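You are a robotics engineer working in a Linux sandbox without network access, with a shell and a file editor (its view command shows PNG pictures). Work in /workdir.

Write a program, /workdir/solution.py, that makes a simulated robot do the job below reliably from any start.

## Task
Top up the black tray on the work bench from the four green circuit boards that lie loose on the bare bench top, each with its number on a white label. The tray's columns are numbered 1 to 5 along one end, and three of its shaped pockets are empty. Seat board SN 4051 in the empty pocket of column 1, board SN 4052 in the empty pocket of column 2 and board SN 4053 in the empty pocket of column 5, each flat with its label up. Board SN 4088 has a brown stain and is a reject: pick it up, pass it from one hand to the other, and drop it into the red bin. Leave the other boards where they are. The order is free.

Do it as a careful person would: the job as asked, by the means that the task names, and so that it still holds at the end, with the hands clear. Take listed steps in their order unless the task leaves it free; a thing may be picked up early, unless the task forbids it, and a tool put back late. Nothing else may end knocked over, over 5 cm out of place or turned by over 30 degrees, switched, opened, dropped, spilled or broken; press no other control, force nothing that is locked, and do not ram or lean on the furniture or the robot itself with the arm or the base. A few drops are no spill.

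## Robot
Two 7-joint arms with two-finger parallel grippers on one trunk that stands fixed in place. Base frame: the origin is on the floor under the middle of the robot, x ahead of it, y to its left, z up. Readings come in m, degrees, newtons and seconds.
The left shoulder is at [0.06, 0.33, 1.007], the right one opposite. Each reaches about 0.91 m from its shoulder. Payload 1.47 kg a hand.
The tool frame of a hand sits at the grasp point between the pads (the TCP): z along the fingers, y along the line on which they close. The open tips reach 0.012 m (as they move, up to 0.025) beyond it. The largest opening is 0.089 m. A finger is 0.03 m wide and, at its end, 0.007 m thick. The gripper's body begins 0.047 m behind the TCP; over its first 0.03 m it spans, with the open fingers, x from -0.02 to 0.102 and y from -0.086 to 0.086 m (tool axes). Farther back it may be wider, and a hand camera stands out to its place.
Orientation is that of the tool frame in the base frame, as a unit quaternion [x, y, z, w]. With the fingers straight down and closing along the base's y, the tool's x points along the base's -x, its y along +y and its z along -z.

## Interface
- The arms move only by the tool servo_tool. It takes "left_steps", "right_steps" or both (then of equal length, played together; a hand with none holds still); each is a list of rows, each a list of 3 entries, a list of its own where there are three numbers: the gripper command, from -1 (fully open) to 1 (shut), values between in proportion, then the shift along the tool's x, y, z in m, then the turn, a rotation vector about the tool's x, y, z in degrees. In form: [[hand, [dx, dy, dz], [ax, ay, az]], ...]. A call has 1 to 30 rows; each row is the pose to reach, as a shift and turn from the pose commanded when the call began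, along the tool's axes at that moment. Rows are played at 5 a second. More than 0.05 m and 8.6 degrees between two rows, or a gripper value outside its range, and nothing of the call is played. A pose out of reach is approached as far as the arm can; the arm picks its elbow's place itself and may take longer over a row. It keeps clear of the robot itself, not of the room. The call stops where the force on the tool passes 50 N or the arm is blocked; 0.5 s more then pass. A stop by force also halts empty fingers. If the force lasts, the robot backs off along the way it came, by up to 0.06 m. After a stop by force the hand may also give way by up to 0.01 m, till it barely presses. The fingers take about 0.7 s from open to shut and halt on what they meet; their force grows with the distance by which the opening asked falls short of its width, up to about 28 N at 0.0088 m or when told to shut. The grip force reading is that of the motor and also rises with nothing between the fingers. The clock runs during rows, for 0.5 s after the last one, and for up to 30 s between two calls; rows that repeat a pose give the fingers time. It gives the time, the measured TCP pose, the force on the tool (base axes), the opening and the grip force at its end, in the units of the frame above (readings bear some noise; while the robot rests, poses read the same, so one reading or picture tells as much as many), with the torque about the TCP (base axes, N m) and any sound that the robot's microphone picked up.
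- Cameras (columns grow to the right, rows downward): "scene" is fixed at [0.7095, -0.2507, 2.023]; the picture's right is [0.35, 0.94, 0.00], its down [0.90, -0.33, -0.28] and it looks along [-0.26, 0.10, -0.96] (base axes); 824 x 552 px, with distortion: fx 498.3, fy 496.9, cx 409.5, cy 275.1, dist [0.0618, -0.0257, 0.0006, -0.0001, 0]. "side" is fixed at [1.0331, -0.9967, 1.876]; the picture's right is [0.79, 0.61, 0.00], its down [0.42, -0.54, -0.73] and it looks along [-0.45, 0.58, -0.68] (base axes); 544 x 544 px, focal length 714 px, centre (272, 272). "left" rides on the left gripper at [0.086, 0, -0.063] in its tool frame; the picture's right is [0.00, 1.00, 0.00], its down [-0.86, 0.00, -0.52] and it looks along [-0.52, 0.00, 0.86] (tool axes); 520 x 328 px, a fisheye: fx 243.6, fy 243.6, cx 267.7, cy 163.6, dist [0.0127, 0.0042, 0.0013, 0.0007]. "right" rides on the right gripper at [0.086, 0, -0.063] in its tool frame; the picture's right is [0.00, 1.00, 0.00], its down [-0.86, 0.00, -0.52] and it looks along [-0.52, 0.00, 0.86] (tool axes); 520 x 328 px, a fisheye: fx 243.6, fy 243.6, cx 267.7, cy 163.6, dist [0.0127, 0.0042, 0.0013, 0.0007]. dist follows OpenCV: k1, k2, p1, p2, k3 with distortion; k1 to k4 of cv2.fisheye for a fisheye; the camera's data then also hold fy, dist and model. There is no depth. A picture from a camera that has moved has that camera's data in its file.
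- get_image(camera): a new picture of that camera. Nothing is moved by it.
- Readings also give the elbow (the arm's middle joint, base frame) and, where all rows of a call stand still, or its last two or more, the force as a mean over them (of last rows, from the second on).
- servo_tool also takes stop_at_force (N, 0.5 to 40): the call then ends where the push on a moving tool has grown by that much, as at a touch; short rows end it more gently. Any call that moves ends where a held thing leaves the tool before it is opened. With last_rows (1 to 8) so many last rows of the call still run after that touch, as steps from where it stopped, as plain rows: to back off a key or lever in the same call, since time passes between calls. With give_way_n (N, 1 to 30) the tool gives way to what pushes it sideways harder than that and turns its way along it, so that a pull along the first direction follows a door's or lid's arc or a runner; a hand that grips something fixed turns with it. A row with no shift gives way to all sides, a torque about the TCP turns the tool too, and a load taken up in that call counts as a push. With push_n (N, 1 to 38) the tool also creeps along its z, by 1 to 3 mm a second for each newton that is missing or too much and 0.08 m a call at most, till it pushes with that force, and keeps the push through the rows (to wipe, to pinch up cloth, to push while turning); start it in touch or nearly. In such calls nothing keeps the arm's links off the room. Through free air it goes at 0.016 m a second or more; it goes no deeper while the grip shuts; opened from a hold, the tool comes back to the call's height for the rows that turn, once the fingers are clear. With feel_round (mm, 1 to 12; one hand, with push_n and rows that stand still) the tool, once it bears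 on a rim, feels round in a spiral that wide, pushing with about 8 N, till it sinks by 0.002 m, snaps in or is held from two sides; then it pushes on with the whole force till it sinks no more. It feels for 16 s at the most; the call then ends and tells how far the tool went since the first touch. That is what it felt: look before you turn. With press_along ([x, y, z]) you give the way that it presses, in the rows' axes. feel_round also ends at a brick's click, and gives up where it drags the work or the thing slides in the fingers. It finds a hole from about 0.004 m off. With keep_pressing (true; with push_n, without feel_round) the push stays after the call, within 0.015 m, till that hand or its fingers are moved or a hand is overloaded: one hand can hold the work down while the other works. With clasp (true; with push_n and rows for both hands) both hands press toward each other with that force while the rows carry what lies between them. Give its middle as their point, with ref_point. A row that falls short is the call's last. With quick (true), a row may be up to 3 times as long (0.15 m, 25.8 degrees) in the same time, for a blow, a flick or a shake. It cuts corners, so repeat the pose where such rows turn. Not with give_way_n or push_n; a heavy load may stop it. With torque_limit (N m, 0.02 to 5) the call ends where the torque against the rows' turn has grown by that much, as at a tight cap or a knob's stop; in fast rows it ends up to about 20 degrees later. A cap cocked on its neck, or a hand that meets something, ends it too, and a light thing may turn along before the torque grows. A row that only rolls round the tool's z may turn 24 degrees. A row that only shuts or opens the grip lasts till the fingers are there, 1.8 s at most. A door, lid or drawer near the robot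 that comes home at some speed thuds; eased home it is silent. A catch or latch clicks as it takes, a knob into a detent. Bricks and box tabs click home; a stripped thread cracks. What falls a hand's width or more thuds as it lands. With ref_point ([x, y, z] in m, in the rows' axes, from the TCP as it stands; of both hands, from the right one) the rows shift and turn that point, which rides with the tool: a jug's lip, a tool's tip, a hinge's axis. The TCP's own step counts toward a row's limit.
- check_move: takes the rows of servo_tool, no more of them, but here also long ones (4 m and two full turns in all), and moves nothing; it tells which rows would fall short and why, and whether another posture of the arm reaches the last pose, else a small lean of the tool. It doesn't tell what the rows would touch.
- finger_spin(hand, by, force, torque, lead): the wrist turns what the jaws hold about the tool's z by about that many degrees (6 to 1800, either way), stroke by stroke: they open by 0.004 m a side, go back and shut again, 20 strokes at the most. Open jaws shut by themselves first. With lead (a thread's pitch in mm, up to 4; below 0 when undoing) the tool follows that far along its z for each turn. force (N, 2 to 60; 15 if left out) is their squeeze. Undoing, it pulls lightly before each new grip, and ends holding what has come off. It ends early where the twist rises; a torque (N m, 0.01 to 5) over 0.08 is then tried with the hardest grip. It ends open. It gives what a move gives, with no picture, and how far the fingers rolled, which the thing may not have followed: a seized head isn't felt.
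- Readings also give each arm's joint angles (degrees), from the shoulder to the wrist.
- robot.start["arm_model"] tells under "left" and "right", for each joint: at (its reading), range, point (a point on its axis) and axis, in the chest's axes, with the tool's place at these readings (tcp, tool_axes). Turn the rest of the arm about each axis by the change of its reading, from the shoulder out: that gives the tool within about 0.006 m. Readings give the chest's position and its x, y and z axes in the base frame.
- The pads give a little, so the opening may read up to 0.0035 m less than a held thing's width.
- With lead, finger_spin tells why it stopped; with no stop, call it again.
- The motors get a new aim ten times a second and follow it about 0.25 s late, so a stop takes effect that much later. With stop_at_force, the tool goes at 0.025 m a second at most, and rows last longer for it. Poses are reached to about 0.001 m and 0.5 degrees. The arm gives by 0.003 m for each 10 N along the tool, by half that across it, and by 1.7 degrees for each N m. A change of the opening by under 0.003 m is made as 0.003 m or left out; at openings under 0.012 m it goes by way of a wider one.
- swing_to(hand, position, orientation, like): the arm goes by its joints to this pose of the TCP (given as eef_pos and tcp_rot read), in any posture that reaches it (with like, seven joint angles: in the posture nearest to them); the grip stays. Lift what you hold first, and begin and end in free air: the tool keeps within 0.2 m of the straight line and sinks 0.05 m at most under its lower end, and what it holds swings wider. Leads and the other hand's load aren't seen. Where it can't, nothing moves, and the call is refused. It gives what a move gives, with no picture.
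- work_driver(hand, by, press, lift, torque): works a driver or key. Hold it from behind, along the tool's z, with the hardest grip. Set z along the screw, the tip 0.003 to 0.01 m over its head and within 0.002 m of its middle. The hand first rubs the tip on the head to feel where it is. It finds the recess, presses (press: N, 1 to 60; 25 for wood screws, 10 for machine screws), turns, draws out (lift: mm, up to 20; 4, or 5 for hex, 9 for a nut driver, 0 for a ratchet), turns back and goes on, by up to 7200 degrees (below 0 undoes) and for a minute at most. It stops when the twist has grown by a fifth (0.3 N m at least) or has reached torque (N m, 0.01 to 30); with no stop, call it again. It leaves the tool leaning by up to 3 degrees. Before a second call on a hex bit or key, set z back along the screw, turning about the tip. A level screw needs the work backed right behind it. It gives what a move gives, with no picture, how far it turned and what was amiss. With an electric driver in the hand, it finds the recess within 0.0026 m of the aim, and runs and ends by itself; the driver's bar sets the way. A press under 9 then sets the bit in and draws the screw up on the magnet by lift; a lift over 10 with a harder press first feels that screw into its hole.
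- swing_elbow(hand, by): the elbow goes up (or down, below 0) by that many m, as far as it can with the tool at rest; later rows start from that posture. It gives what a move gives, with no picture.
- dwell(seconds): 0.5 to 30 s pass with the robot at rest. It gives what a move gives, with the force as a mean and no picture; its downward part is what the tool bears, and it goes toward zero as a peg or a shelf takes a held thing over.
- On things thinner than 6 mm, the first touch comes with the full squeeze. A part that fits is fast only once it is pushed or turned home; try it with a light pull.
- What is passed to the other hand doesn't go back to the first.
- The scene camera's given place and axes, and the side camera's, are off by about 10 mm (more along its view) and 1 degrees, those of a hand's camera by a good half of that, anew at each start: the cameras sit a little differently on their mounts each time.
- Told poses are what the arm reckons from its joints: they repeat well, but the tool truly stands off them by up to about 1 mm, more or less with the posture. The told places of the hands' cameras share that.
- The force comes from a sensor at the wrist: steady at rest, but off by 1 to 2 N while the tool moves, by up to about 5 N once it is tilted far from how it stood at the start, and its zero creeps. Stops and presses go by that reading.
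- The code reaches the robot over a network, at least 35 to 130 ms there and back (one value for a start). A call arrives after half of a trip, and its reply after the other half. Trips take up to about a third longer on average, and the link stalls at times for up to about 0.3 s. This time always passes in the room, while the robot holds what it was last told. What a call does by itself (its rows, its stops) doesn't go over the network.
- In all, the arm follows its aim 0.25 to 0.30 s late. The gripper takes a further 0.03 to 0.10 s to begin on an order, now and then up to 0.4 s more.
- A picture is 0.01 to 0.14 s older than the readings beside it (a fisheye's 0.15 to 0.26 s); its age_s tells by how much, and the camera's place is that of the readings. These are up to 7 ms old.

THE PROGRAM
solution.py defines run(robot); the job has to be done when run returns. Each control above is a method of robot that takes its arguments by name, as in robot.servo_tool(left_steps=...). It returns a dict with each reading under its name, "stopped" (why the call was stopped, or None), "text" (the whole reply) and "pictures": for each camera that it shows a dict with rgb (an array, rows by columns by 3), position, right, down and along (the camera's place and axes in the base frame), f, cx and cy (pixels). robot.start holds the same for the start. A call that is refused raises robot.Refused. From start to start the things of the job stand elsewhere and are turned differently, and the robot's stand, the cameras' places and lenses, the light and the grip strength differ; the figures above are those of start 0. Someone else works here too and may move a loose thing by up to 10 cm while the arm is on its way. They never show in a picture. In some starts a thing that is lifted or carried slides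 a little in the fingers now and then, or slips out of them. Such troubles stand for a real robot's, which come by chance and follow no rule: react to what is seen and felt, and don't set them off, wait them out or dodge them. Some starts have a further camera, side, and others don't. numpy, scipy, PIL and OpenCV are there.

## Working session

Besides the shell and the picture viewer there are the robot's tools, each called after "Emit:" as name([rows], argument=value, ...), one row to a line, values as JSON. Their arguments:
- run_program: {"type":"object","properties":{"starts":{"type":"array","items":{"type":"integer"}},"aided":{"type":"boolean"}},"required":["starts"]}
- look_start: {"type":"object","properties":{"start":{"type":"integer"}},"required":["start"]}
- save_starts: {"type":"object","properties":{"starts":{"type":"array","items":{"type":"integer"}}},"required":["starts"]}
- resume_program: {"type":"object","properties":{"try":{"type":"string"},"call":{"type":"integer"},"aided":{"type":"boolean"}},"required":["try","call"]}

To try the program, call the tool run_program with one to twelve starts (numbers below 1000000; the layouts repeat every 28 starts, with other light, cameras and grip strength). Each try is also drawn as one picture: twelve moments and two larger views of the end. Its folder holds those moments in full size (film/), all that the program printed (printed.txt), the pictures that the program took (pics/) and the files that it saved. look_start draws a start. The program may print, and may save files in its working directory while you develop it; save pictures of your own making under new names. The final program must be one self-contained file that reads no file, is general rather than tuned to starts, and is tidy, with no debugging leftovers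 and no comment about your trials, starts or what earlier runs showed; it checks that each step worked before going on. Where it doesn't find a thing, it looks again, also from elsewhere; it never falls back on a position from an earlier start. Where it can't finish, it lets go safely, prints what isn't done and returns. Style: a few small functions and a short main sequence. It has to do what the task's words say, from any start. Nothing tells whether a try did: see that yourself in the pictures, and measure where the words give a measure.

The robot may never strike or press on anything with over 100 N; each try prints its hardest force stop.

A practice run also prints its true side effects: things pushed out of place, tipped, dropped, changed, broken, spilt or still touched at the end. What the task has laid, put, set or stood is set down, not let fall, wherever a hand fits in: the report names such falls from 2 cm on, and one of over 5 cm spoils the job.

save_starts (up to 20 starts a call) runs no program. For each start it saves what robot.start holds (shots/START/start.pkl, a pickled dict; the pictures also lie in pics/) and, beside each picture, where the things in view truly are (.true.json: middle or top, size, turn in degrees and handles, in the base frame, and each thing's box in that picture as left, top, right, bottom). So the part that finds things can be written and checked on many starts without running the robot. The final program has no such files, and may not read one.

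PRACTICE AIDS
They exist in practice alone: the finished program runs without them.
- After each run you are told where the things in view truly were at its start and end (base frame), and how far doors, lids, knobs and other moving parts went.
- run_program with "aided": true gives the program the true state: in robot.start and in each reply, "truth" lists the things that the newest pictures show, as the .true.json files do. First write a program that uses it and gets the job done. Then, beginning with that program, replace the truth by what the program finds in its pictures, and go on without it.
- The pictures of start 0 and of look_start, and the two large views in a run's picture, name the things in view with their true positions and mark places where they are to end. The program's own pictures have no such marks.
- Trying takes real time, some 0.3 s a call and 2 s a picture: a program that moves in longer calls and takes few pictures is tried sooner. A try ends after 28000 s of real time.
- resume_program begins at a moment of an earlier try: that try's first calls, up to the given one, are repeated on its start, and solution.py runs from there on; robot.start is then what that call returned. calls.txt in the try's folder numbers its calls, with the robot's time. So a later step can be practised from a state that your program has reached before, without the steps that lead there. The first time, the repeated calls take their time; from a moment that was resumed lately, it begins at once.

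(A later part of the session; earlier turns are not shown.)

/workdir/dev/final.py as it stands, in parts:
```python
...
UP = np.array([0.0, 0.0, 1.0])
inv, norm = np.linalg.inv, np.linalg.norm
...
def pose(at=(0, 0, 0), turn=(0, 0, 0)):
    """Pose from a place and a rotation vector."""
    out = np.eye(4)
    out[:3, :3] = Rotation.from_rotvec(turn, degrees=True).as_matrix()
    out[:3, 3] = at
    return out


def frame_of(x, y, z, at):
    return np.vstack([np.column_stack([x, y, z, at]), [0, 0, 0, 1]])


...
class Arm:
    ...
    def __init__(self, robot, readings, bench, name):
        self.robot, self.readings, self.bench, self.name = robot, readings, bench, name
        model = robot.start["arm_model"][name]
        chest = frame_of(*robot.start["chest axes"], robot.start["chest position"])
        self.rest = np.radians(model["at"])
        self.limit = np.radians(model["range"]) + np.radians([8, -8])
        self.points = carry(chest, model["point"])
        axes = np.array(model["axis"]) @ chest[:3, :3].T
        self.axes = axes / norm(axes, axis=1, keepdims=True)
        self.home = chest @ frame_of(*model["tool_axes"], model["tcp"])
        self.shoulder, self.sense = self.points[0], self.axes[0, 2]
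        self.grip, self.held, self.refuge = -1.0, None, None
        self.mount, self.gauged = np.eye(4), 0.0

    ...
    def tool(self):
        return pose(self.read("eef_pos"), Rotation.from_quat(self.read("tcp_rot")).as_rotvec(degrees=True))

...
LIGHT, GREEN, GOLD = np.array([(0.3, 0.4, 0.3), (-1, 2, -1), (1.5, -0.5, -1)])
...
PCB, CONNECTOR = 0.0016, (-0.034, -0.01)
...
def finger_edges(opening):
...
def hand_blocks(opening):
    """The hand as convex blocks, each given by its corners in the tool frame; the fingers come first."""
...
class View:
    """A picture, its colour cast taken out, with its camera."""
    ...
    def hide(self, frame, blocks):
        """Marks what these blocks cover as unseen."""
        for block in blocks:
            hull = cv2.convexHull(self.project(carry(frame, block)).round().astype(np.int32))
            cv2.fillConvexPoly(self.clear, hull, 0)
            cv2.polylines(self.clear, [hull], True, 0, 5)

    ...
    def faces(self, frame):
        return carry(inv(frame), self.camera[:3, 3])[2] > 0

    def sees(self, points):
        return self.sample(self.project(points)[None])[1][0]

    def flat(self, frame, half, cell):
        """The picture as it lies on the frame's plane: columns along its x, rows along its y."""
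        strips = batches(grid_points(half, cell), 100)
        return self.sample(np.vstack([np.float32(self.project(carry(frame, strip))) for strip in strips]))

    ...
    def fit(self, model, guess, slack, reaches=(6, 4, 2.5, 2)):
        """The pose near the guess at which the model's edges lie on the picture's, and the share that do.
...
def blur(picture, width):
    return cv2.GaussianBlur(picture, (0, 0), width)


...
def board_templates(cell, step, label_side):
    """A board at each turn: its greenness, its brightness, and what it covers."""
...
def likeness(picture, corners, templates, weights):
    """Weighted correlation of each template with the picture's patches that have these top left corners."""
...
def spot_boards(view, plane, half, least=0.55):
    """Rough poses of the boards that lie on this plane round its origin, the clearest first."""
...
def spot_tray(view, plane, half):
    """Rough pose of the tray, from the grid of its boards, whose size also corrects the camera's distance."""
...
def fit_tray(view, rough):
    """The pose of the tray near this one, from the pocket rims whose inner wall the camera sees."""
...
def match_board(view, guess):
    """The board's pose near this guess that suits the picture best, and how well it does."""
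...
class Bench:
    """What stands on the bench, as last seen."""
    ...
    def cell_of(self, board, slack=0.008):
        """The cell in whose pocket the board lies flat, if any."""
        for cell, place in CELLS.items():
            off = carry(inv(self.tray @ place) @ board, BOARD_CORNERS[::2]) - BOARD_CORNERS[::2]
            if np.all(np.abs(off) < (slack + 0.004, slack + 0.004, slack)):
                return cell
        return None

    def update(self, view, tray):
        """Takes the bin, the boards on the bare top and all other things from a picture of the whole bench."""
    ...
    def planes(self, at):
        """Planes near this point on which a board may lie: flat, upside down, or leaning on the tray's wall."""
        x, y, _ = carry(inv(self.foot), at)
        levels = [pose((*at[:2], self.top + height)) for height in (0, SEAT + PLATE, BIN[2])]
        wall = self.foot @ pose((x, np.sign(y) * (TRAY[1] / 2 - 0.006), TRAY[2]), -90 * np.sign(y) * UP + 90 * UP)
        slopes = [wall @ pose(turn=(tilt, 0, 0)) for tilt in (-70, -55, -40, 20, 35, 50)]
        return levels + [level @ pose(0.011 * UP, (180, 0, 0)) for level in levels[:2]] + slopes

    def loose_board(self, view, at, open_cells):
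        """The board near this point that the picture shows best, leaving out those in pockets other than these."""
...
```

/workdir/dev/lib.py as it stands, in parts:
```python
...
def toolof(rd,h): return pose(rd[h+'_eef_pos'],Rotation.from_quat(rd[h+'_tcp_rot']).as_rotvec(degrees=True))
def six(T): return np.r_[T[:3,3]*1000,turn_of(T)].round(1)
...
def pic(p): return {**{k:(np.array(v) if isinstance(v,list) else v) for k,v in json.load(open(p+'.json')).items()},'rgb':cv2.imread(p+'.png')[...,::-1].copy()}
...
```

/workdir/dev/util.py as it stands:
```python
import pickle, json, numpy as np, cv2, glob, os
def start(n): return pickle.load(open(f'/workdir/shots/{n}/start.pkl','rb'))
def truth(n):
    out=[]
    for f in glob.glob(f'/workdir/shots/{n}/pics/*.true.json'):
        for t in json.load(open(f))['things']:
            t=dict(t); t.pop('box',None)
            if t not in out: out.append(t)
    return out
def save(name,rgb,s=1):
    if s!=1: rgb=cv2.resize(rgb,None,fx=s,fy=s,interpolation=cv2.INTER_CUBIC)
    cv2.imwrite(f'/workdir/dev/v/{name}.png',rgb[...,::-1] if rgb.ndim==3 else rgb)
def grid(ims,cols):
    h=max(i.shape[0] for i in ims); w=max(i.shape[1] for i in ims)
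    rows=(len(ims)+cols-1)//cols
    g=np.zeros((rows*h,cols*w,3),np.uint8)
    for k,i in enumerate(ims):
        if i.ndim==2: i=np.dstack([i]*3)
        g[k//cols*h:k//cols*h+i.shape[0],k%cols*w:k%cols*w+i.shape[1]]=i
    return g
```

View /workdir/runs/033_start376/film.png

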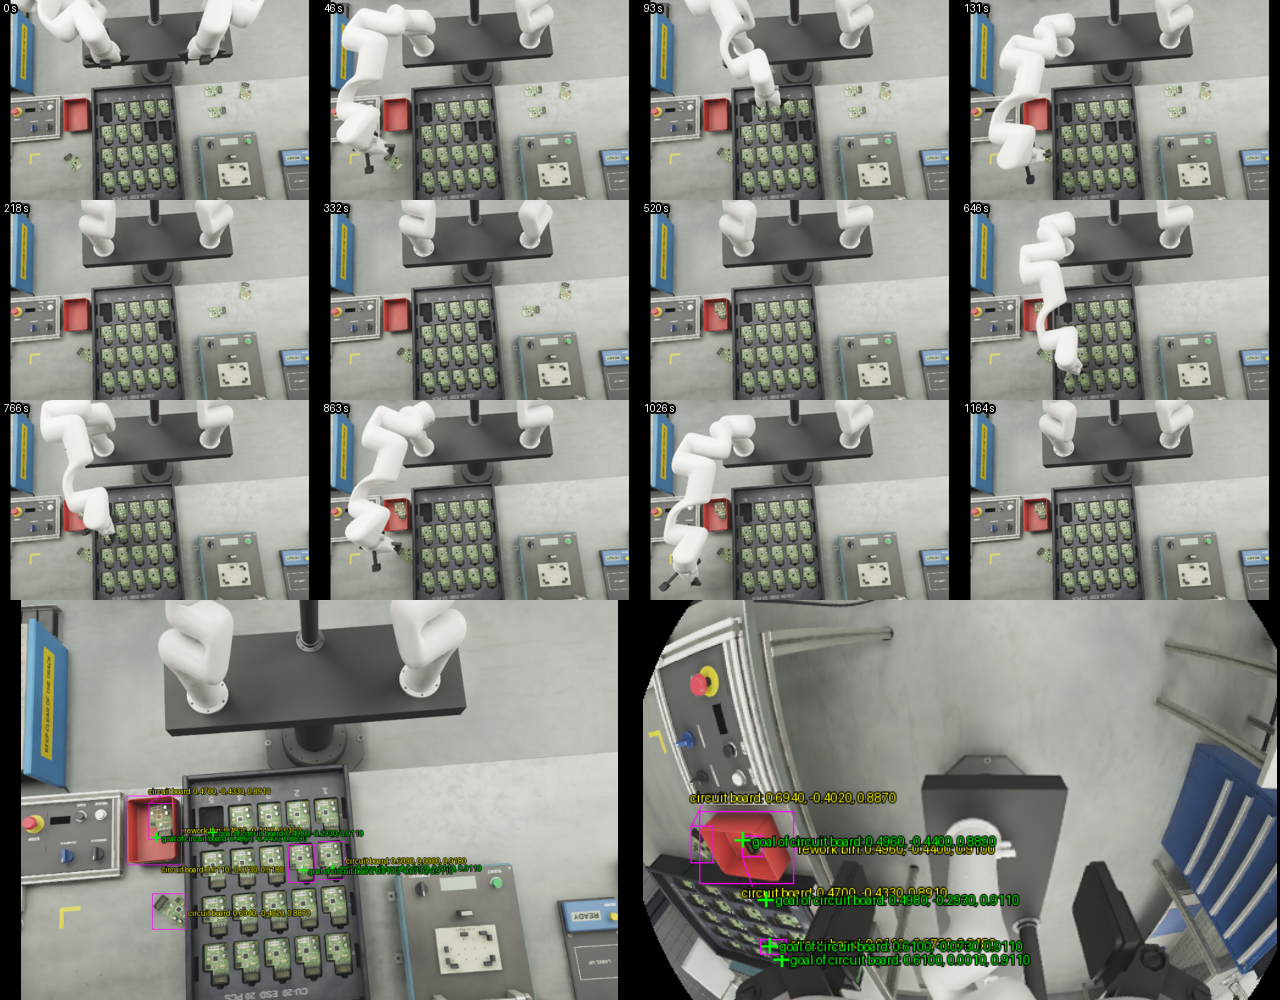

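```bash
cd /workdir && ls runs/033_start376/pics | grep -c png; ls runs/033_start376/pics | grep png | tr '\n' ' '; echo; grep get_image runs/033_start376/calls.txt | awk '{printf "%s:%s ", $1,$2}'; echo; cat dev/w.py; cat dev/lib.py; cat dev/t_s2.py | head -60
```

```text
119
000_left.png 000_right.png 000_scene.png 000_side.png 007_left.png 014_right.png 015_scene.png 021_right.png 026_right.png 033_right.png 040_right.png 045_right.png 053_scene.png 061_right.png 065_right.png 069_right.png 074_right.png 081_scene.png 087_right.png 090_right.png 099_left.png 105_left.png 112_left.png 117_left.png 123_left.png 125_left.png 141_right.png 151_left.png 157_left.png 164_left.png 168_left.png 178_scene.png 183_right.png 194_left.png 200_left.png 207_left.png 211_left.png 219_scene.png 226_left.png 230_left.png 235_left.png 244_left.png 248_left.png 251_left.png 253_left.png 265_left.png 274_right.png 280_left.png 283_left.png 287_left.png 294_left.png 298_left.png 307_left.png 318_right.png 321_right.png 334_right.png 337_right.png 340_right.png 349_left.png 357_right.png 363_left.png 370_right.png 373_right.png 377_right.png 382_scene.png 387_right.png 390_right.png 393_right.png 398_right.png 404_scene.png 409_right.png 412_right.png 415_right.png 418_right.png 422_right.png 429_left.png 437_right.png 444_left.png 452_right.png 456_right.png 460_right.png 467_scene.png 472_right.png 476_right.png 479_right.png 488_left.png 497_right.png 506_left.png 515_right.png 522_left.png 530_right.png 535_right.png 540_right.png 544_scene.png 549_right.png 552_right.png 555_right.png 558_right.png 561_right.png 568_left.png 576_right.png 581_left.png 588_right.png 591_right.png 595_right.png 602_scene.png 607_right.png 611_right.png 615_right.png 619_right.png 625_scene.png 630_right.png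 633_right.png 636_right.png 639_right.png 642_right.png 650_left.png 660_right.png 667_left.png 
5:10.9 10:21.6 11:21.7 16:33.5 20:42.8 25:54.3 31:65.4 35:70.2 41:79.1 48:90.0 51:95.6 54:98.3 58:106.4 64:115.0 69:123.4 72:129.3 79:142.3 84:153.3 90:165.0 94:169.6 99:178.7 101:180.9 115:209.0 124:224.6 129:235.0 135:247.4 139:252.3 148:264.7 153:273.4 163:292.2 168:304.0 174:315.1 178:319.7 186:331.6 193:345.1 196:351.7 201:364.1 209:379.3 213:384.2 216:388.8 218:391.2 229:410.7 237:425.8 242:439.1 245:443.6 249:452.6 255:465.6 259:470.4 268:488.0 278:504.9 281:509.8 293:526.5 296:531.0 299:536.4 307:552.9 315:568.0 320:579.6 327:591.8 330:598.0 334:605.9 338:613.2 343:623.3 346:630.8 349:637.1 353:646.0 359:655.5 364:666.3 367:674.2 370:681.1 373:687.4 376:691.2 383:705.6 391:719.6 397:733.0 405:745.9 409:752.0 413:764.5 419:772.7 424:784.6 428:794.4 431:800.7 439:816.7 448:833.0 457:849.5 465:864.6 472:879.9 480:896.4 485:906.3 489:916.0 493:924.5 498:934.2 501:940.8 504:945.5 507:952.4 510:957.7 517:972.9 524:986.4 529:998.8 536:1011.8 539:1017.3 543:1024.0 549:1032.7 554:1042.7 558:1051.7 562:1058.6 566:1067.7 572:1076.5 577:1086.2 580:1094.0 583:1099.7 586:1106.2 589:1111.6 597:1128.1 606:1144.4 613:1158.6 


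# ---- development only
import pickle, sys, time as _time
LOG, EV, JOB = [], [], []
BLIND, RESUME_TODO = False, ['4053']
def _six(T): return np.r_[T[:3, 3] * 1000, turn_of(T)].round(1)
def _who():
    f, names = sys._getframe(2), []
    while f and len(names) < 12: names.append(f.f_code.co_name); f = f.f_back
    return [n for n in names if not n.startswith('_') and n not in ('look', 'call', 'move', '<genexpr>', 'inner', 'run')]
def ev(*a):
    EV.append(f"{JOB[0].arms[0].readings['time_s']:6.1f} " + ' '.join(map(str, a))); open('events.txt', 'w').write('\n'.join(EV) + '\n')
class _Robot:
    n = 0
    def __init__(s, r): s.r = r
    def __getattr__(s, k): return getattr(s.r, k)
    def get_image(s, camera):
        s.last = s.r.get_image(camera=camera)
        if camera == 'scene':
            if BLIND: s.last['pictures']['scene']['rgb'] = np.random.randint(90, 100, s.last['pictures']['scene']['rgb'].shape).astype(np.uint8)
            LOG.append(('scene', 'scene', s.last['pictures']['scene'], {}, s.last.get('truth'))); ev('look', len(LOG) - 1, 'scene')
        return s.last
def _wrap(owner, name, after=None, before=None):
    old = getattr(owner, name) if owner else globals()[name]
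    def inner(*a, **k):
        if before: before(*a, **k)
        out = old(*a, **k)
        if after: after(out, *a, **k)
        return out
    if owner: setattr(owner, name, inner)
    else: globals()[name] = inner
def _look(v, self):
    who = _who()
    LOG.append((who[0], self.name, v.lens, {'mount': self.mount, 'held': self.held, 'tray': JOB[0].bench.tray, 'who': who, **{k: x for k, x in self.readings.items() if k not in ('pictures', 'truth', 'text', 'arm_model')}}, self.robot.last.get('truth')))
    ev('look', len(LOG) - 1, self.name, who[:3], 'gauged', round(self.gauged, 2))
_call = Arm.call
def _c(self, method, **kw):
    z = self.read('elbow')[2]
    try: s = _call(self, method, **kw)
    finally:
        r = self.readings
        if r['stopped'] or 'heard' in r['text'] or 'sound' in r['text']: ev('STOP', self.name, _who()[:3], str(r['stopped'])[:70], self.read('contact_force'), self.read('eef_pos'), [l for l in r['text'].split('\n') if 'sound' in l or 'heard' in l])
    if method == 'swing_elbow': ev('ELBOW', self.name, z, self.read('elbow')[2], self.read('joint angles'), r['text'][:80].replace('\n', ' '))
    if _who()[0] == 'set_opening' and self.grip == 1: ev('opening', self.name, self.read('opening'), self.read('contact_force'))
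    return s
Arm.call = _c
def _lean(g): return f"{round(heading(g))}/{round(np.degrees(np.arcsin(g[2, 0])))}"
def _init(o, s, r):
    JOB.append(s)
    if r.start['time_s'] > 5: s.bench.pockets = {'4051': (1, 1), '4052': (1, 2), '4053': (0, 5)}; s.todo = set(RESUME_TODO)
_wrap(Job, '__init__', _init)
_wrap(Arm, 'look', _look)
_wrap(Arm, 'swing', before=lambda s, g: (ev('SWING', s.name, _who()[:4], s.polar(s.tool).round(2), s.polar(g).round(2), s.read('joint angles')), print('SWING')))
_wrap(Arm, 'swing_to', lambda o, s, g, l: ev('posture', s.name, o, s.read('joint angles').round()), lambda s, g, l: ev('posture from', s.read('joint angles').round()))
_wrap(Arm, 'arc', before=lambda s, g, v, l: l and ev('LEAN', s.name, l, s.polar(s.tool).round(2)))
_wrap(Job, 'pick', before=lambda s, p: ev('PICK', p.arm.name, _six(p.board), _lean(p.grip), round(p.cost, 1), 'goal', _six(inv(s.bench.tray) @ p.goal)))
_wrap(Job, 'slide', before=lambda s, b, g, *a: ev('SLIDE', _six(b), _six(g)), after=lambda o, *a: ev('slid', o))
_wrap(Job, 'align', lambda o, *a: ev('align', _six(o[0])))
_wrap(Job, 'identify', lambda o, *a: ev('IDENT', o[1], _six(o[0])))
_wrap(Job, 'done', lambda o, s, n: (ev('DONE', n), print('done', n, round(s.arms[0].readings['time_s']))))
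_wrap(Job, 'survey', lambda o, s: ev('survey tray', _six(s.bench.tray), 'bin', _six(s.bench.bin), 'boards', [list(_six(b)[[0, 1, 5]].astype(int).tolist()) for b in s.bench.boards]))
_wrap(Job, 'hand_over', lambda o, *a: ev('PASSED'))
_wrap(Bench, 'loose_board', lambda o, s, v, at, c: ev('loose', (at * 1000).round(), None if o is None else _six(o)))
_wrap(None, 'read_label', lambda m, *a: ev('read', (m - m.min()).round(2)))
_wrap(Trouble, '__init__', lambda o, s, m: ev('TROUBLE', m, _who()[:4]))
LAST = []
_wrap(None, 'fit_board', lambda o, v, *a: LAST.append((v, o)))
def _v(o, s, a, n):
    m = read_label(*LAST[-1]); ev('SEATED', n, _six(inv(s.bench.pocket(n)) @ LAST[-1][1]))
    if NUMBERS[m.argmin()] != n: print('WRONG NUMBER?', n, m)
_wrap(Job, 'seat', _v)
_hold = Arm.check_hold
def _h(self):
    old = self.held; v = _hold(self); ev('hold change', _six(inv(old) @ self.held), 'share', round(match_board(v, self.tool @ self.held)[1], 2)); return v
Arm.check_hold = _h
_step = Job.step
def _s(self):
    if self.arms[0].readings['time_s'] > 1100 + 400 * (self.robot.start['time_s'] < 5): self.todo and print('TIME', self.todo); self.todo = set(); return
    _step(self)
Job.step = _s
_run = run
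def run(robot):
    np.set_printoptions(suppress=True, linewidth=200)
    try: _run(_Robot(robot))
    finally: pickle.dump(LOG, open('log.pkl', 'wb'))
FORCE_SWING = False
if FORCE_SWING:
    def _cm(s, **k):
        out = s.r.check_move(**k)
        return {**out, 'text': 'no'} if 'convey' in _who()[:3] else out
    def _sw(s, **k):
        if len(JOB[0].todo) % 2: raise s.r.Refused('forced')
        return s.r.swing_to(**k)
    _Robot.check_move, _Robot.swing_to = _cm, _sw
from util import *
for _k in range(6): exec(open(f'/workdir/dev/p{_k}.py').read())
np.set_printoptions(precision=4,suppress=True,linewidth=160)
def u8(a): return np.clip(a,0,255).astype(np.uint8)
def toolof(rd,h): return pose(rd[h+'_eef_pos'],Rotation.from_quat(rd[h+'_tcp_rot']).as_rotvec(degrees=True))
def six(T): return np.r_[T[:3,3]*1000,turn_of(T)].round(1)
def draw(v,model,frame,s=2,reach=2):
    im=cv2.resize(u8(v.rgb*200*(0.6+0.4*v.clear[...,None])),None,fx=s,fy=s,interpolation=cv2.INTER_CUBIC)
    n,o,st,seen=v.edge_offsets(model,frame,reach); px=v.project(carry(frame,model[:,0]))
    for p,a,b,c in zip(px,o,st,seen):
        if c: cv2.circle(im,tuple(int(round(x)) for x in (p+.5)*s-.5),1,(0,0,255) if abs(a)<.9 and b>.01 else (255,0,0),-1)
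    return im
def truetray(T):
    t=[t for t in T if t['name']=='station tray pocket B1'][0]
    return pose(t['top'],(0,0,t['yaw']-90))@inv(CELLS[1,1])
def log(run): return pickle.load(open(f'/workdir/runs/{run}/log.pkl','rb'))
def trueboards(T): return [pose((*t['centre'][:2],t['foot_top_z'][0]),(0,0,t['yaw']-90)) for t in T if t['name']=='circuit board' and 'centre' in t]
def pic(p): return {**{k:(np.array(v) if isinstance(v,list) else v) for k,v in json.load(open(p+'.json')).items()},'rgb':cv2.imread(p+'.png')[...,::-1].copy()}
def scenebench(n,b=None):
    s=start(n); T=truth(n); b=b or Bench(); v=View(s['pictures']['scene'])
    rough=spot_tray(v,pose((.55,0,.88+SEAT)),(.6,.95)); tray=truetray(T); v.camera=tray@inv(rough)@v.camera
    b.update(v,tray); b.pockets={'4051':(1,1),'4052':(1,2),'4053':(0,5)}; b.rough=rough
    return b,v,T
from t_ls import *
def looks(run,a,b): return [int(l.split()[2]) for l in open(f'/workdir/runs/{run}/events.txt') if ' look ' in l and a<=float(l.split()[0])<=b]
if __name__=='__main__':
  ims=[]
  for run,ts in (('014_start16',(186.3,188.1,573.4,575.6)),('014_start3',(255.8,257.8,260.5)),('014_start20',(285.4,374.2))):
    L=log(run)
    for t in ts:
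        i=looks(run,t-.01,t+.01)[0]; v=viewof(L[i]); rd=L[i][3]; tool=toolof(rd,L[i][1])
        if rd['held'] is not None: print(run,i,t,'board',six(tool@rd['held']),'tray',six(rd['tray']),'mount',six(rd['mount']))
        im=L[i][2]['rgb'].copy(); cv2.putText(im,f'{run[4:]} {i}',(5,20),0,.6,(255,255,0),2); ims.append(im)
  save('g',grid(ims,3))
```

```bash
cd /workdir/dev && cat util.py | head -40; cat > t_376.py <<'E'
from lib import *
R='/workdir/runs/033_start376/pics/'
names=['045_right','065_right','069_right','074_right','090_right','390_right','393_right','398_right','412_right','611_right','615_right','619_right']
ims=[]
for n in names:
    p=pic(R+n); im=p['rgb'].copy(); cv2.putText(im,n,(5,20),0,.6,(255,255,0),2); ims.append(im); print(n,p['position'],p['along'])
save('g',grid(ims,3))
E
python t_376.py; ls -t /workdir/dev/*.png /workdir/dev/*/g.png /tmp/*.png 2>/dev/null | head -3
```

```text
import pickle, json, numpy as np, cv2, glob, os
def start(n): return pickle.load(open(f'/workdir/shots/{n}/start.pkl','rb'))
def truth(n):
    out=[]
    for f in glob.glob(f'/workdir/shots/{n}/pics/*.true.json'):
        for t in json.load(open(f))['things']:
            t=dict(t); t.pop('box',None)
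            if t not in out: out.append(t)
    return out
def save(name,rgb,s=1):
    if s!=1: rgb=cv2.resize(rgb,None,fx=s,fy=s,interpolation=cv2.INTER_CUBIC)
    cv2.imwrite(f'/workdir/dev/v/{name}.png',rgb[...,::-1] if rgb.ndim==3 else rgb)
def grid(ims,cols):
    h=max(i.shape[0] for i in ims); w=max(i.shape[1] for i in ims)
    rows=(len(ims)+cols-1)//cols
    g=np.zeros((rows*h,cols*w,3),np.uint8)
    for k,i in enumerate(ims):
        if i.ndim==2: i=np.dstack([i]*3)
        g[k//cols*h:k//cols*h+i.shape[0],k%cols*w:k%cols*w+i.shape[1]]=i
    return g
045_right [ 0.7415 -0.5616  1.0194] [-0.1901  0.3042 -0.9334]
065_right [ 0.7148 -0.3896  1.1117] [-0.2763  0.0016 -0.9611]
069_right [ 0.7276 -0.396   1.1121] [-0.2786 -0.0078 -0.9604]
074_right [ 0.8286 -0.2926  1.0379] [-0.2562  0.1083 -0.9606]
090_right [ 0.7799 -0.3964  1.103 ] [-0.5161 -0.0028 -0.8565]
390_right [ 0.4913 -0.4898  1.1023] [-0.3482  0.3835 -0.8554]
393_right [ 0.7288 -0.3944  1.1128] [-0.2801 -0.0011 -0.96  ]
398_right [ 0.8283 -0.2925  1.0416] [-0.2541  0.1096 -0.961 ]
412_right [ 0.7269 -0.4027  1.1133] [-0.2528  0.1109 -0.9612]
611_right [ 0.4231 -0.4127  1.1087] [-0.0134  0.0205 -0.9997]
615_right [ 0.73   -0.3955  1.1098] [-0.2851 -0.0042 -0.9585]
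619_right [ 0.8278 -0.2926  1.0391] [-0.2536  0.1166 -0.9603]
/workdir/dev/v/g.png
```

View /workdir/dev/v/g.png

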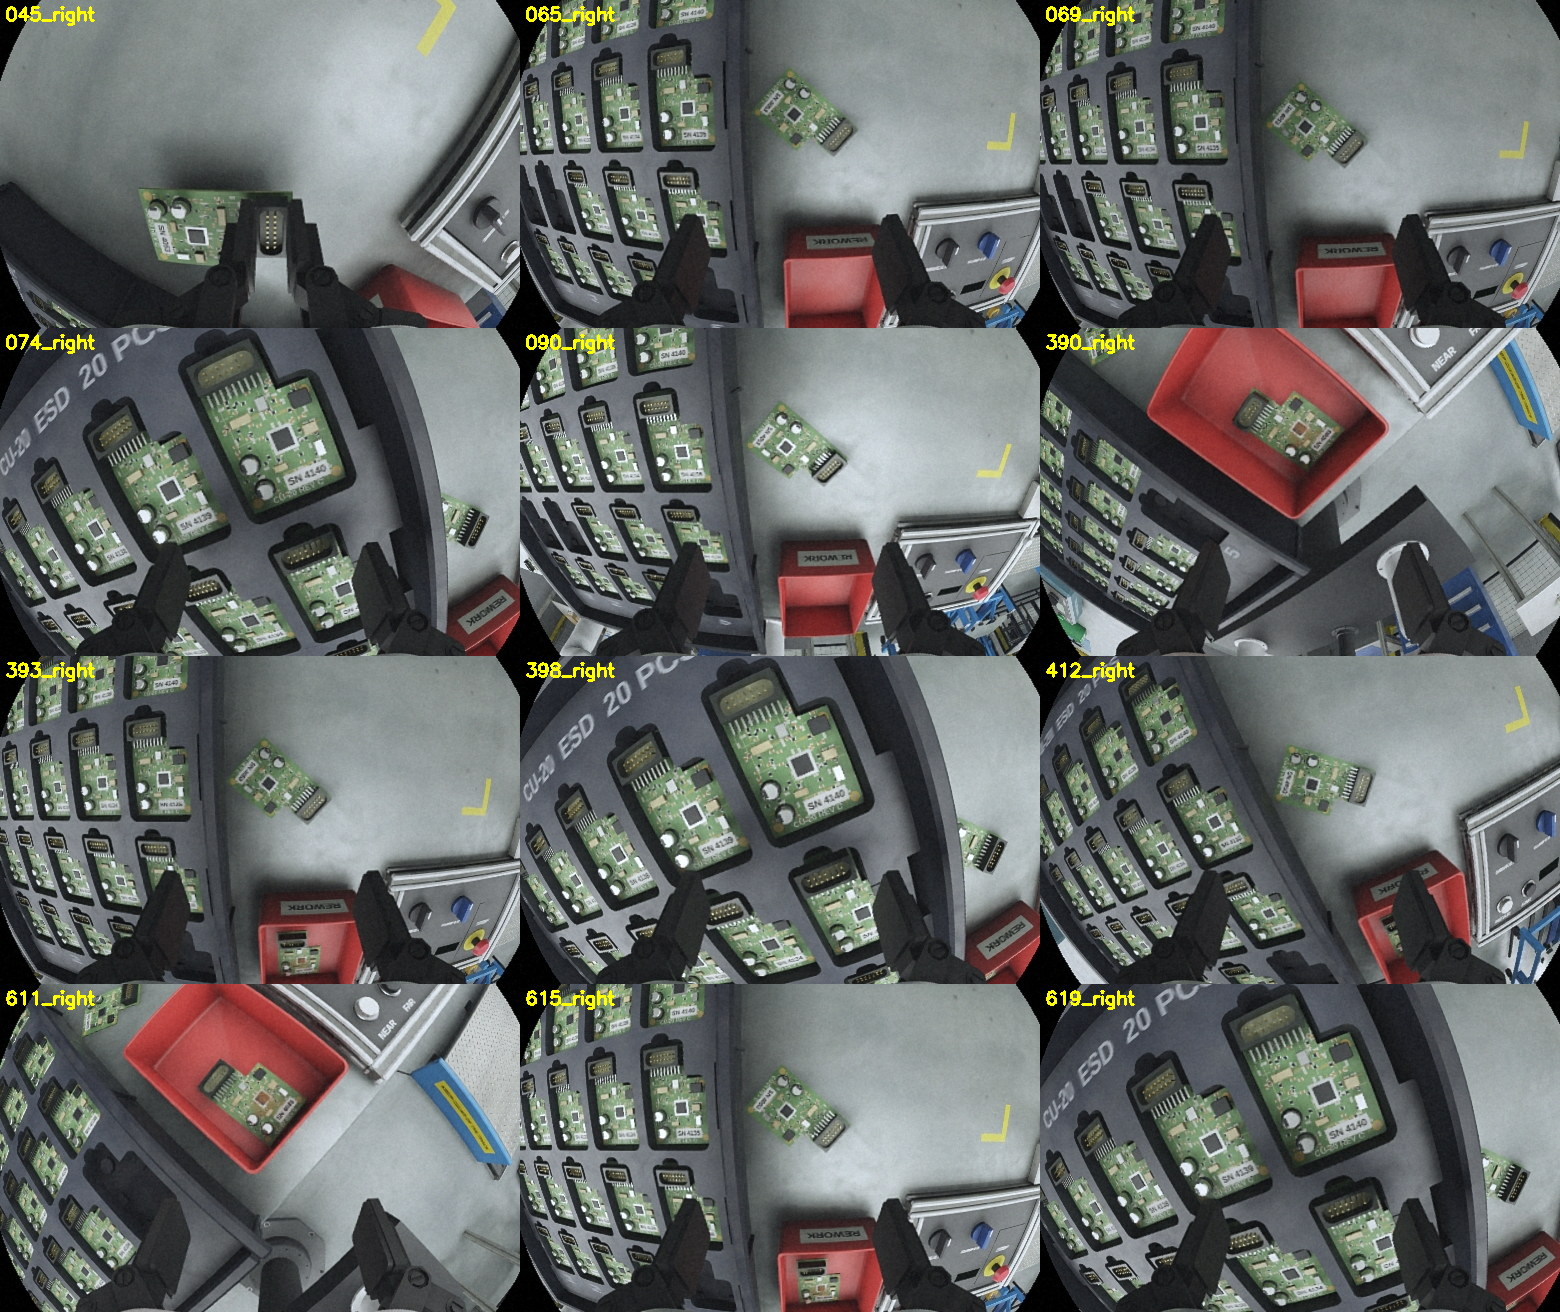

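```bash
cd /workdir/dev && cat > t_376b.py <<'E'
from lib import *
R='/workdir/runs/033_start376/pics/'
def cam(p): return frame_of(*(p[k] for k in ("right","down","along","position")))
s=start(0); TOLD=inv(toolof(s,'right'))@cam(s['pictures']['right'])
def gauge(n):
    p=pic(R+n); v=View(p); tool=v.camera@inv(TOLD)
    f,share=v.fit(finger_edges(.0888),tool,[6,6,6,.3,.3,.6],(20,12,6,3,2))
    return inv(v.camera)@tool@inv(f)@v.camera,share
M,sh=max((gauge(n) for n in ('014_right','021_right','026_right')),key=lambda x:x[1])
def view(n):
    v=View(pic(R+n)); tool=v.camera@inv(TOLD); v.camera=v.camera@M; v.hide(tool,hand_blocks(.0888)[:4]); return v
b=Bench(); sv=View(pic(R+'053_scene')); rough=spot_tray(sv,pose((.55,0,.911)),(.6,.95))
tray=fit_tray(view('061_right'),rough); sv.camera=tray@inv(rough)@sv.camera; b.update(sv,tray); b.pockets={'4051':(1,1),'4052':(1,2),'4053':(0,5)}
true=pose((.694,-.402,.88),(0,0,50))
if __name__=='__main__':
  print('gauge',sh,'tray',six(tray),[six(x) for x in b.boards])
  for n in ('065_right','069_right','090_right','393_right','412_right','615_right'):
    v=view(n); at=np.array([.694,-.402,b.top+.03])
    o=b.loose_board(v,at,list(b.pockets.values())); print(n,None if o is None else six(o))
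    f,s_=match_board(v,true); print('   from truth',six(f),round(s_,2),'cell',b.cell_of(f,.011),'respot',len(spot_boards(v,f,(.003,.003),.5)), 'sees', v.sees(f[None,:3,3]))
    for k,pl in enumerate(b.planes(at)):
        if v.faces(pl)==(pl[2,2]>0):
            for g in spot_boards(v,pl,(.14,.14),.4):
                f,s_=match_board(v,g)
                if s_>.5: print('     plane',k,six(g),'->',six(f),round(s_,2),b.cell_of(f,.011))
E
python t_376b.py
```

```text
gauge 0.9791666666666666 tray [ 667.4 -147.8  912.2    0.6   -1.3 -179.6] [array([535.5, 280.3, 881.2,   0. ,   0. , -89.6]), array([418.5, 273.5, 881.2,  -0. ,  -0. , -95.6]), array([432.4, 441.6, 881.2,   0. ,   0. , -23.6]), array([ 714.1, -396.5,  881.2,    0. ,    0. ,  -71.6])]
065_right None
   from truth [ 695.8 -404.7  880.4    1.1   -0.8   49.9] 0.9 cell None respot 0 sees [ True]
     plane 0 [ 721.  -282.   881.2    0.     0.   180. ] -> [ 722.6 -292.6  905.8   -3.2    0.8 -178.4] 0.71 None
     plane 1 [ 727.  -303.   926.2    0.     0.   180. ] -> [ 722.9 -294.4  909.9   -0.5   -2.2 -178.9] 0.74 (2, 5)
     plane 2 [ 727.  -309.   941.2    0.     0.   180. ] -> [ 723.2 -295.8  913.2    2.5   -3.6 -179.3] 0.67 (2, 5)
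     plane 8 [ 729.1 -305.9  942.5   -1.   -31.5 -170.9] -> [ 723.4 -296.9  916.1    3.9   -6.3 -179.4] 0.64 (2, 5)
     plane 8 [ 722.8 -227.4  912.6    0.7  -32.5 -176.7] -> [ 722.4 -220.5  911.6   -0.1  -12.5 -177.2] 0.55 (2, 4)
     plane 8 [ 827.8 -218.3  910.    -5.4  -28.4 -153.4] -> [ 833.6 -221.2  909.6   -3.6   -1.4 -178.2] 0.73 (3, 4)
069_right [ 838.6 -282.9  887.6   -9.5   17.4 -174.9]
   from truth [ 695.5 -404.9  879.7    1.1   -0.2   49.9] 0.9 cell None respot 0 sees [ True]
     plane 0 [ 721.  -282.   881.2    0.     0.   180. ] -> [ 721.8 -291.9  903.5   -4.8    0.8 -177.9] 0.71 None
     plane 0 [ 832.  -273.   881.2   -0.    -0.  -150. ] -> [ 838.6 -282.9  887.6   -9.5   17.4 -174.9] 0.69 None
     plane 1 [ 727.  -303.   926.2    0.     0.   180. ] -> [ 722.9 -295.5  910.7   -0.1   -2.5 -179.1] 0.72 (2, 5)
     plane 2 [ 730.  -312.   941.2    0.     0.   180. ] -> [ 723.3 -296.5  912.9    1.3   -3.4 -179.3] 0.71 (2, 5)
     plane 8 [ 729.2 -308.7  943.6   -1.   -31.5 -170.9] -> [ 723.5 -297.2  915.6    4.1   -8.  -179.2] 0.66 (2, 5)
     plane 8 [ 830.8 -223.9  912.2   -1.   -31.5 -170.9] -> [ 833.1 -223.3  910.4    0.4   -1.8 -179.8] 0.69 (3, 4)
     plane 8 [ 722.8 -227.4  912.6    0.7  -32.5 -176.7] -> [ 723.  -223.1  913.4   -0.7  -13.  -177.1] 0.52 (2, 4)
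     plane 9 [ 723.3 -309.4  929.7   -2.1  -53.6 -165.6] -> [ 723.2 -296.2  913.2    2.    -6.4 -179.1] 0.73 (2, 5)
090_right None
   from truth [ 696.6 -404.9  882.3   -1.2   -0.6   50.2] 0.88 cell None respot 0 sees [ True]
     plane 0 [ 712.  -279.   881.2    0.     0.   180. ] -> [ 718.6 -289.   899.9   -8.9    1.8 -177.1] 0.66 None
     plane 1 [ 730.  -303.   926.2    0.     0.   180. ] -> [ 722.8 -294.7  911.2   -0.3   -1.7 -177.9] 0.7 (2, 5)
     plane 1 [ 604.  -303.   926.2    0.     0.   -12. ] -> [ 597.7 -302.1  923.6  -11.   -13.3   -6.6] 0.5 None
     plane 2 [ 736.  -312.   941.2    0.     0.   180. ] -> [ 726.1 -298.4  920.     5.4   -5.8 -177.8] 0.56 (2, 5)
393_right [ 838.  -282.4  888.   -13.1   16.7 -174.2]
   from truth [ 695.9 -404.8  881.1   -0.1   -1.2   49.9] 0.88 cell None respot 0 sees [ True]
     plane 0 [ 721.  -282.   881.2    0.     0.   180. ] -> [ 721.9 -292.1  905.    -5.6   -0.6 -178.8] 0.71 None
     plane 0 [ 832.  -270.   881.2   -0.    -0.  -150. ] -> [ 838.  -282.4  888.   -13.1   16.7 -174.2] 0.65 None
     plane 1 [ 727.  -303.   926.2    0.     0.   180. ] -> [ 722.6 -294.7  910.7   -0.1   -3.  -179.3] 0.71 (2, 5)
     plane 1 [ 829.  -300.   926.2    0.     0.   180. ] -> [ 831.6 -299.   921.    -2.8    6.4  179.2] 0.74 (3, 5)
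     plane 2 [ 730.  -309.   941.2    0.     0.   180. ] -> [ 723.2 -296.4  914.5    3.1   -4.2 -179.6] 0.68 (2, 5)
     plane 8 [ 729.1 -305.9  942.5   -2.6  -30.4 -165.1] -> [ 723.4 -297.1  915.9    3.2   -6.  -179.5] 0.67 (2, 5)
     plane 8 [ 830.8 -223.9  912.2   -1.   -31.5 -170.9] -> [ 833.4 -222.5  911.3    0.5   -1.  -179.7] 0.69 (3, 4)
     plane 8 [ 722.8 -227.4  912.6    0.7  -32.5 -176.7] -> [ 722.7 -222.4  914.     0.8  -12.6 -176.3] 0.54 (2, 4)
412_right None
   from truth [ 695.2 -405.3  881.3    0.6    1.6   50. ] 0.89 cell None respot 0 sees [ True]
     plane 0 [ 592.  -276.   881.2   -0.    -0.  -168. ] -> [ 597.  -284.6  887.2  -15.3    6.1 -176.5] 0.56 None
     plane 0 [ 718.  -282.   881.2    0.     0.   180. ] -> [ 721.7 -293.7  907.8   -2.7    1.3 -178.3] 0.75 (2, 5)
     plane 1 [ 829.  -303.   926.2    0.     0.   180. ] -> [ 832.9 -295.3  911.7   -2.5   -0.9 -179.5] 0.75 (3, 5)
     plane 1 [ 727.  -303.   926.2    0.     0.   180. ] -> [ 722.4 -296.2  912.8    1.3   -1.4 -179.2] 0.75 (2, 5)
     plane 1 [ 622.  -300.   926.2   -0.    -0.  -168. ] -> [ 619.1 -297.   923.2    1.8  -26.2 -161. ] 0.51 None
     plane 2 [ 823.  -312.   941.2    0.     0.   180. ] -> [ 829.9 -299.   918.7   -6.    -5.7 -178.4] 0.68 (3, 5)
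     plane 2 [ 730.  -309.   941.2   -0.    -0.  -174. ] -> [ 722.8 -297.4  915.2    2.8   -2.6 -179.6] 0.72 (2, 5)
     plane 8 [ 830.8 -226.7  913.2   -2.3   31.5  171.5] -> [ 833.1 -222.4  910.4   -0.4   -0.3 -179.3] 0.66 (3, 4)
     plane 8 [ 819.2 -308.1  944.1   -2.6  -30.4 -165.1] -> [ 824.3 -305.5  930.5  -11.6  -12.8 -176. ] 0.52 None
     plane 8 [ 729.2 -308.7  943.6   -2.6  -30.4 -165.1] -> [ 723.3 -299.   918.3    4.    -4.7 -179.8] 0.69 (2, 5)
     plane 8 [ 719.8 -221.8  910.4   -1.   -31.5 -170.9] -> [ 722.1 -221.2  912.7   -1.2  -12.8 -176.4] 0.56 (2, 4)
     plane 9 [ 828.2 -301.4  925.    -3.5   53.7  166.1] -> [ 832.  -296.6  914.1   -3.1   -2.7 -179.4] 0.71 (3, 5)
     plane 10 [ 720.4 -295.9  892.1    0.8  -77.2 -162.4] -> [ 722.1 -295.3  911.1   -1.    -1.9 -178.7] 0.75 (2, 5)
     plane 10 [ 558.4 -279.9  870.1  -50.5    7.5   17. ] -> [ 558.3 -280.2  869.7  -51.4    7.2   21.5] 0.54 None
615_right [ 838.2 -283.1  886.8  -14.    17.7 -174. ]
   from truth [ 696.3 -405.2  878.7    2.2    0.5   50.1] 0.87 cell None respot 0 sees [ True]
     plane 0 [ 721.  -282.   881.2    0.     0.   180. ] -> [ 722.7 -292.7  904.3   -2.8    0.5 -178.2] 0.69 None
     plane 0 [ 832.  -273.   881.2   -0.    -0.  -150. ] -> [ 838.2 -283.1  886.8  -14.    17.7 -174. ] 0.66 None
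     plane 1 [ 727.  -303.   926.2    0.     0.   180. ] -> [ 723.4 -295.4  909.8    0.5   -2.4 -178.9] 0.73 (2, 5)
     plane 2 [ 730.  -312.   941.2    0.     0.   180. ] -> [ 723.7 -296.7  912.7    2.8   -3.5 -179.2] 0.69 (2, 5)
     plane 8 [ 732.2 -308.7  943.6   -1.   -31.5 -170.9] -> [ 724.1 -298.   915.6    4.7   -5.9 -179.5] 0.63 (2, 5)
     plane 8 [ 830.8 -223.9  912.2   -1.   -31.5 -170.9] -> [ 833.9 -223.2  909.9   -0.3   -1.2 -179.6] 0.71 (3, 4)
     plane 8 [ 722.8 -227.4  912.6    0.7  -32.5 -176.7] -> [ 723.3 -221.4  911.    -0.2  -12.7 -176.6] 0.54 (2, 4)
```

```bash
cd /workdir/dev && cat > t_376c.py <<'E'
from t_376b import *
def parts(v,plane,half=(.03,.03)):
    cell,step=.003,6
    green, light, cover = board_templates(cell, step, v.faces(plane))
    rim = len(cover[0]) // 2
    colours, seen = v.flat(plane @ pose(PCB * UP), np.ceil(np.divide(half, cell) + rim) * cell, cell / 2)
    colours = blur(colours * seen[..., None], 1)[::2, ::2]
    br = np.float32(colours @ LIGHT); gr = np.float32(colours @ GREEN / (blur(br, 3) + 0.1))
    c=np.array(br.shape)//2
    cs=np.array([c-rim+(i,j) for i in (-1,0,1) for j in (-1,0,1)])
    g=likeness(gr,cs,green,[cv2.dilate(o,np.ones((5,5))) for o in cover]); l=likeness(br,cs,light,cover**4)
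    return colours,gr,br,dict(likely=round(float((blur(gr,5)-blur(gr,16))[tuple(c)]),3),top=round(float(cv2.dilate(blur(gr,3),np.ones((25,25)))[tuple(c)]),2),g=round(float(g[:,0].max()),2),l=round(float(l[:,0].max()),2))
if __name__=='__main__':
  ims=[]
  for n in ('065_right','090_right','393_right','412_right'):
    v=view(n); f,_=match_board(v,true); col,gr,br,d=parts(v,f); print(n,d)
    ims+=[cv2.resize(x,None,fx=4,fy=4,interpolation=0) for x in (u8(col*250),u8(gr*300+100),u8(br*250))]
  save('g',grid(ims,6))
E
python t_376c.py
```

```text
065_right {'likely': 0.149, 'top': 0.28, 'g': 0.86, 'l': 0.35}
090_right {'likely': 0.114, 'top': 0.2, 'g': 0.84, 'l': 0.48}
393_right {'likely': 0.144, 'top': 0.26, 'g': 0.85, 'l': 0.27}
412_right {'likely': 0.14, 'top': 0.25, 'g': 0.84, 'l': 0.24}
```

View /workdir/dev/v/g.png

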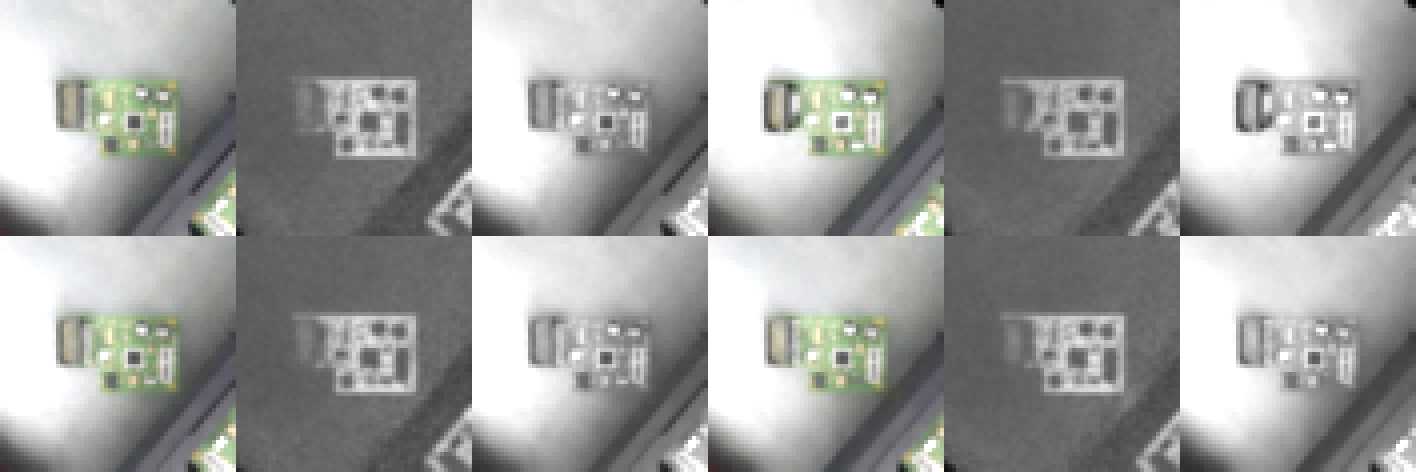

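```bash
cd /workdir/dev && nproc; free -g | head -2; cat t_ls.py | head -30; ls ../runs/*/log.pkl | cut -d/ -f3 | cut -c1-3 | uniq -c | tr '\n' ' '; grep -h -B1 ' loose ' ../runs/030_start350/events.txt | head; ls ../shots | wc -l; grep -n "spot_boards" p*.py
```

```text
2
               total        used        free      shared  buff/cache   available
Mem:               3           0           3           0           0           3
from lib import *
import sys,re
def viewof(e):
    t,c,p,rd,_=e; v=View(p); v.camera=v.camera@rd['mount']; v.hide(toolof(rd,c),hand_blocks(rd[c+'_opening'])[:4]); return v
def ncc(view,board):
    cell=0.0015; green,light,cover=board_templates(cell,360,view.faces(board)); rim=len(cover[0])//2
    colours,seen=view.flat(board@pose(PCB*UP),(rim*cell,)*2,cell/2); colours=blur(colours*seen[...,None],1)[::2,::2]
    g=colours@GREEN/(blur(colours@LIGHT,6)+.1); l=colours@LIGHT
    return likeness([g],green,[cv2.dilate(cover[0],np.ones((9,9)))])[0,0], likeness([l],light,cover**4)[0,0]
if __name__=='__main__':
  run=sys.argv[1]; L=log(run); E=open(f'/workdir/runs/{run}/events.txt').read().split('\n')
  b=Bench(); b.pockets={'4051':(1,1),'4052':(1,2),'4053':(0,5)}
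  for k,l in enumerate(E):
    if ' loose ' not in l: continue
    i=int(E[k-1].split()[2])
    if i>int(sys.argv[2]): break
    at=np.array(re.findall(r'-?\d+\.',l.split('loose')[1].split(']')[0]),float)/1000
    v=viewof(L[i]); b.tray=L[i][3]['tray']; print(i,at)
    fits=[(match_board(v,g),j) for j,p in enumerate(b.planes(at)) if v.faces(p)==(p[2,2]>0) for g in spot_boards(v,p,(.14,.14),.4)]
    for (B,s),j in sorted(fits,key=lambda f:-f[0][1]):
        if s>.45: print('   ',j,six(B),round(s,2),np.round(ncc(v,B),2),b.cell_of(B))
      1 003       1 004       1 005       1 006       6 007       2 008       3 012       2 013       6 014      12 015       8 016       1 017       1 018       2 019      12 020       1 021      12 022      12 023       1 024      12 027      11 028       1 029      12 030       1 031   53.2 look 4 left ['look_at', 'step', 'attempt'] gauged 0.98
  53.2 loose [642. 181. 912.] None
  58.1 look 5 left ['look_at', 'step', 'attempt'] gauged 0.98
  58.1 loose [477. 247. 912.] [483.5 247.3 884.1  -4.2  -1.7  76.8]
--
 124.7 look 12 left ['look_at', 'step', 'attempt'] gauged 1.0
 124.7 loose [582. 331. 911.] [588.9 329.2 880.4  -0.4  -2.  -82.8]
--
 195.7 look 18 left ['look_at', 'step', 'attempt'] gauged 1.0
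 195.7 loose [588. 250. 911.] [ 593.   267.3  881.6    0.2   -2.2 -108.9]
28
p3.py:39:def spot_boards(view, plane, half, least=0.55):
p3.py:65:    boards = spot_boards(view, plane, half)
p4.py:45:        self.boards = [board for board in spot_boards(view, self.ground, MAP_HALF)
p4.py:122:                for guess in spot_boards(view, plane, (0.14, 0.14), 0.4)]
p4.py:129:                if self.cell_of(board, 0.011) in (None, *open_cells) and spot_boards(view, board, (0.003, 0.003), 0.5):
```

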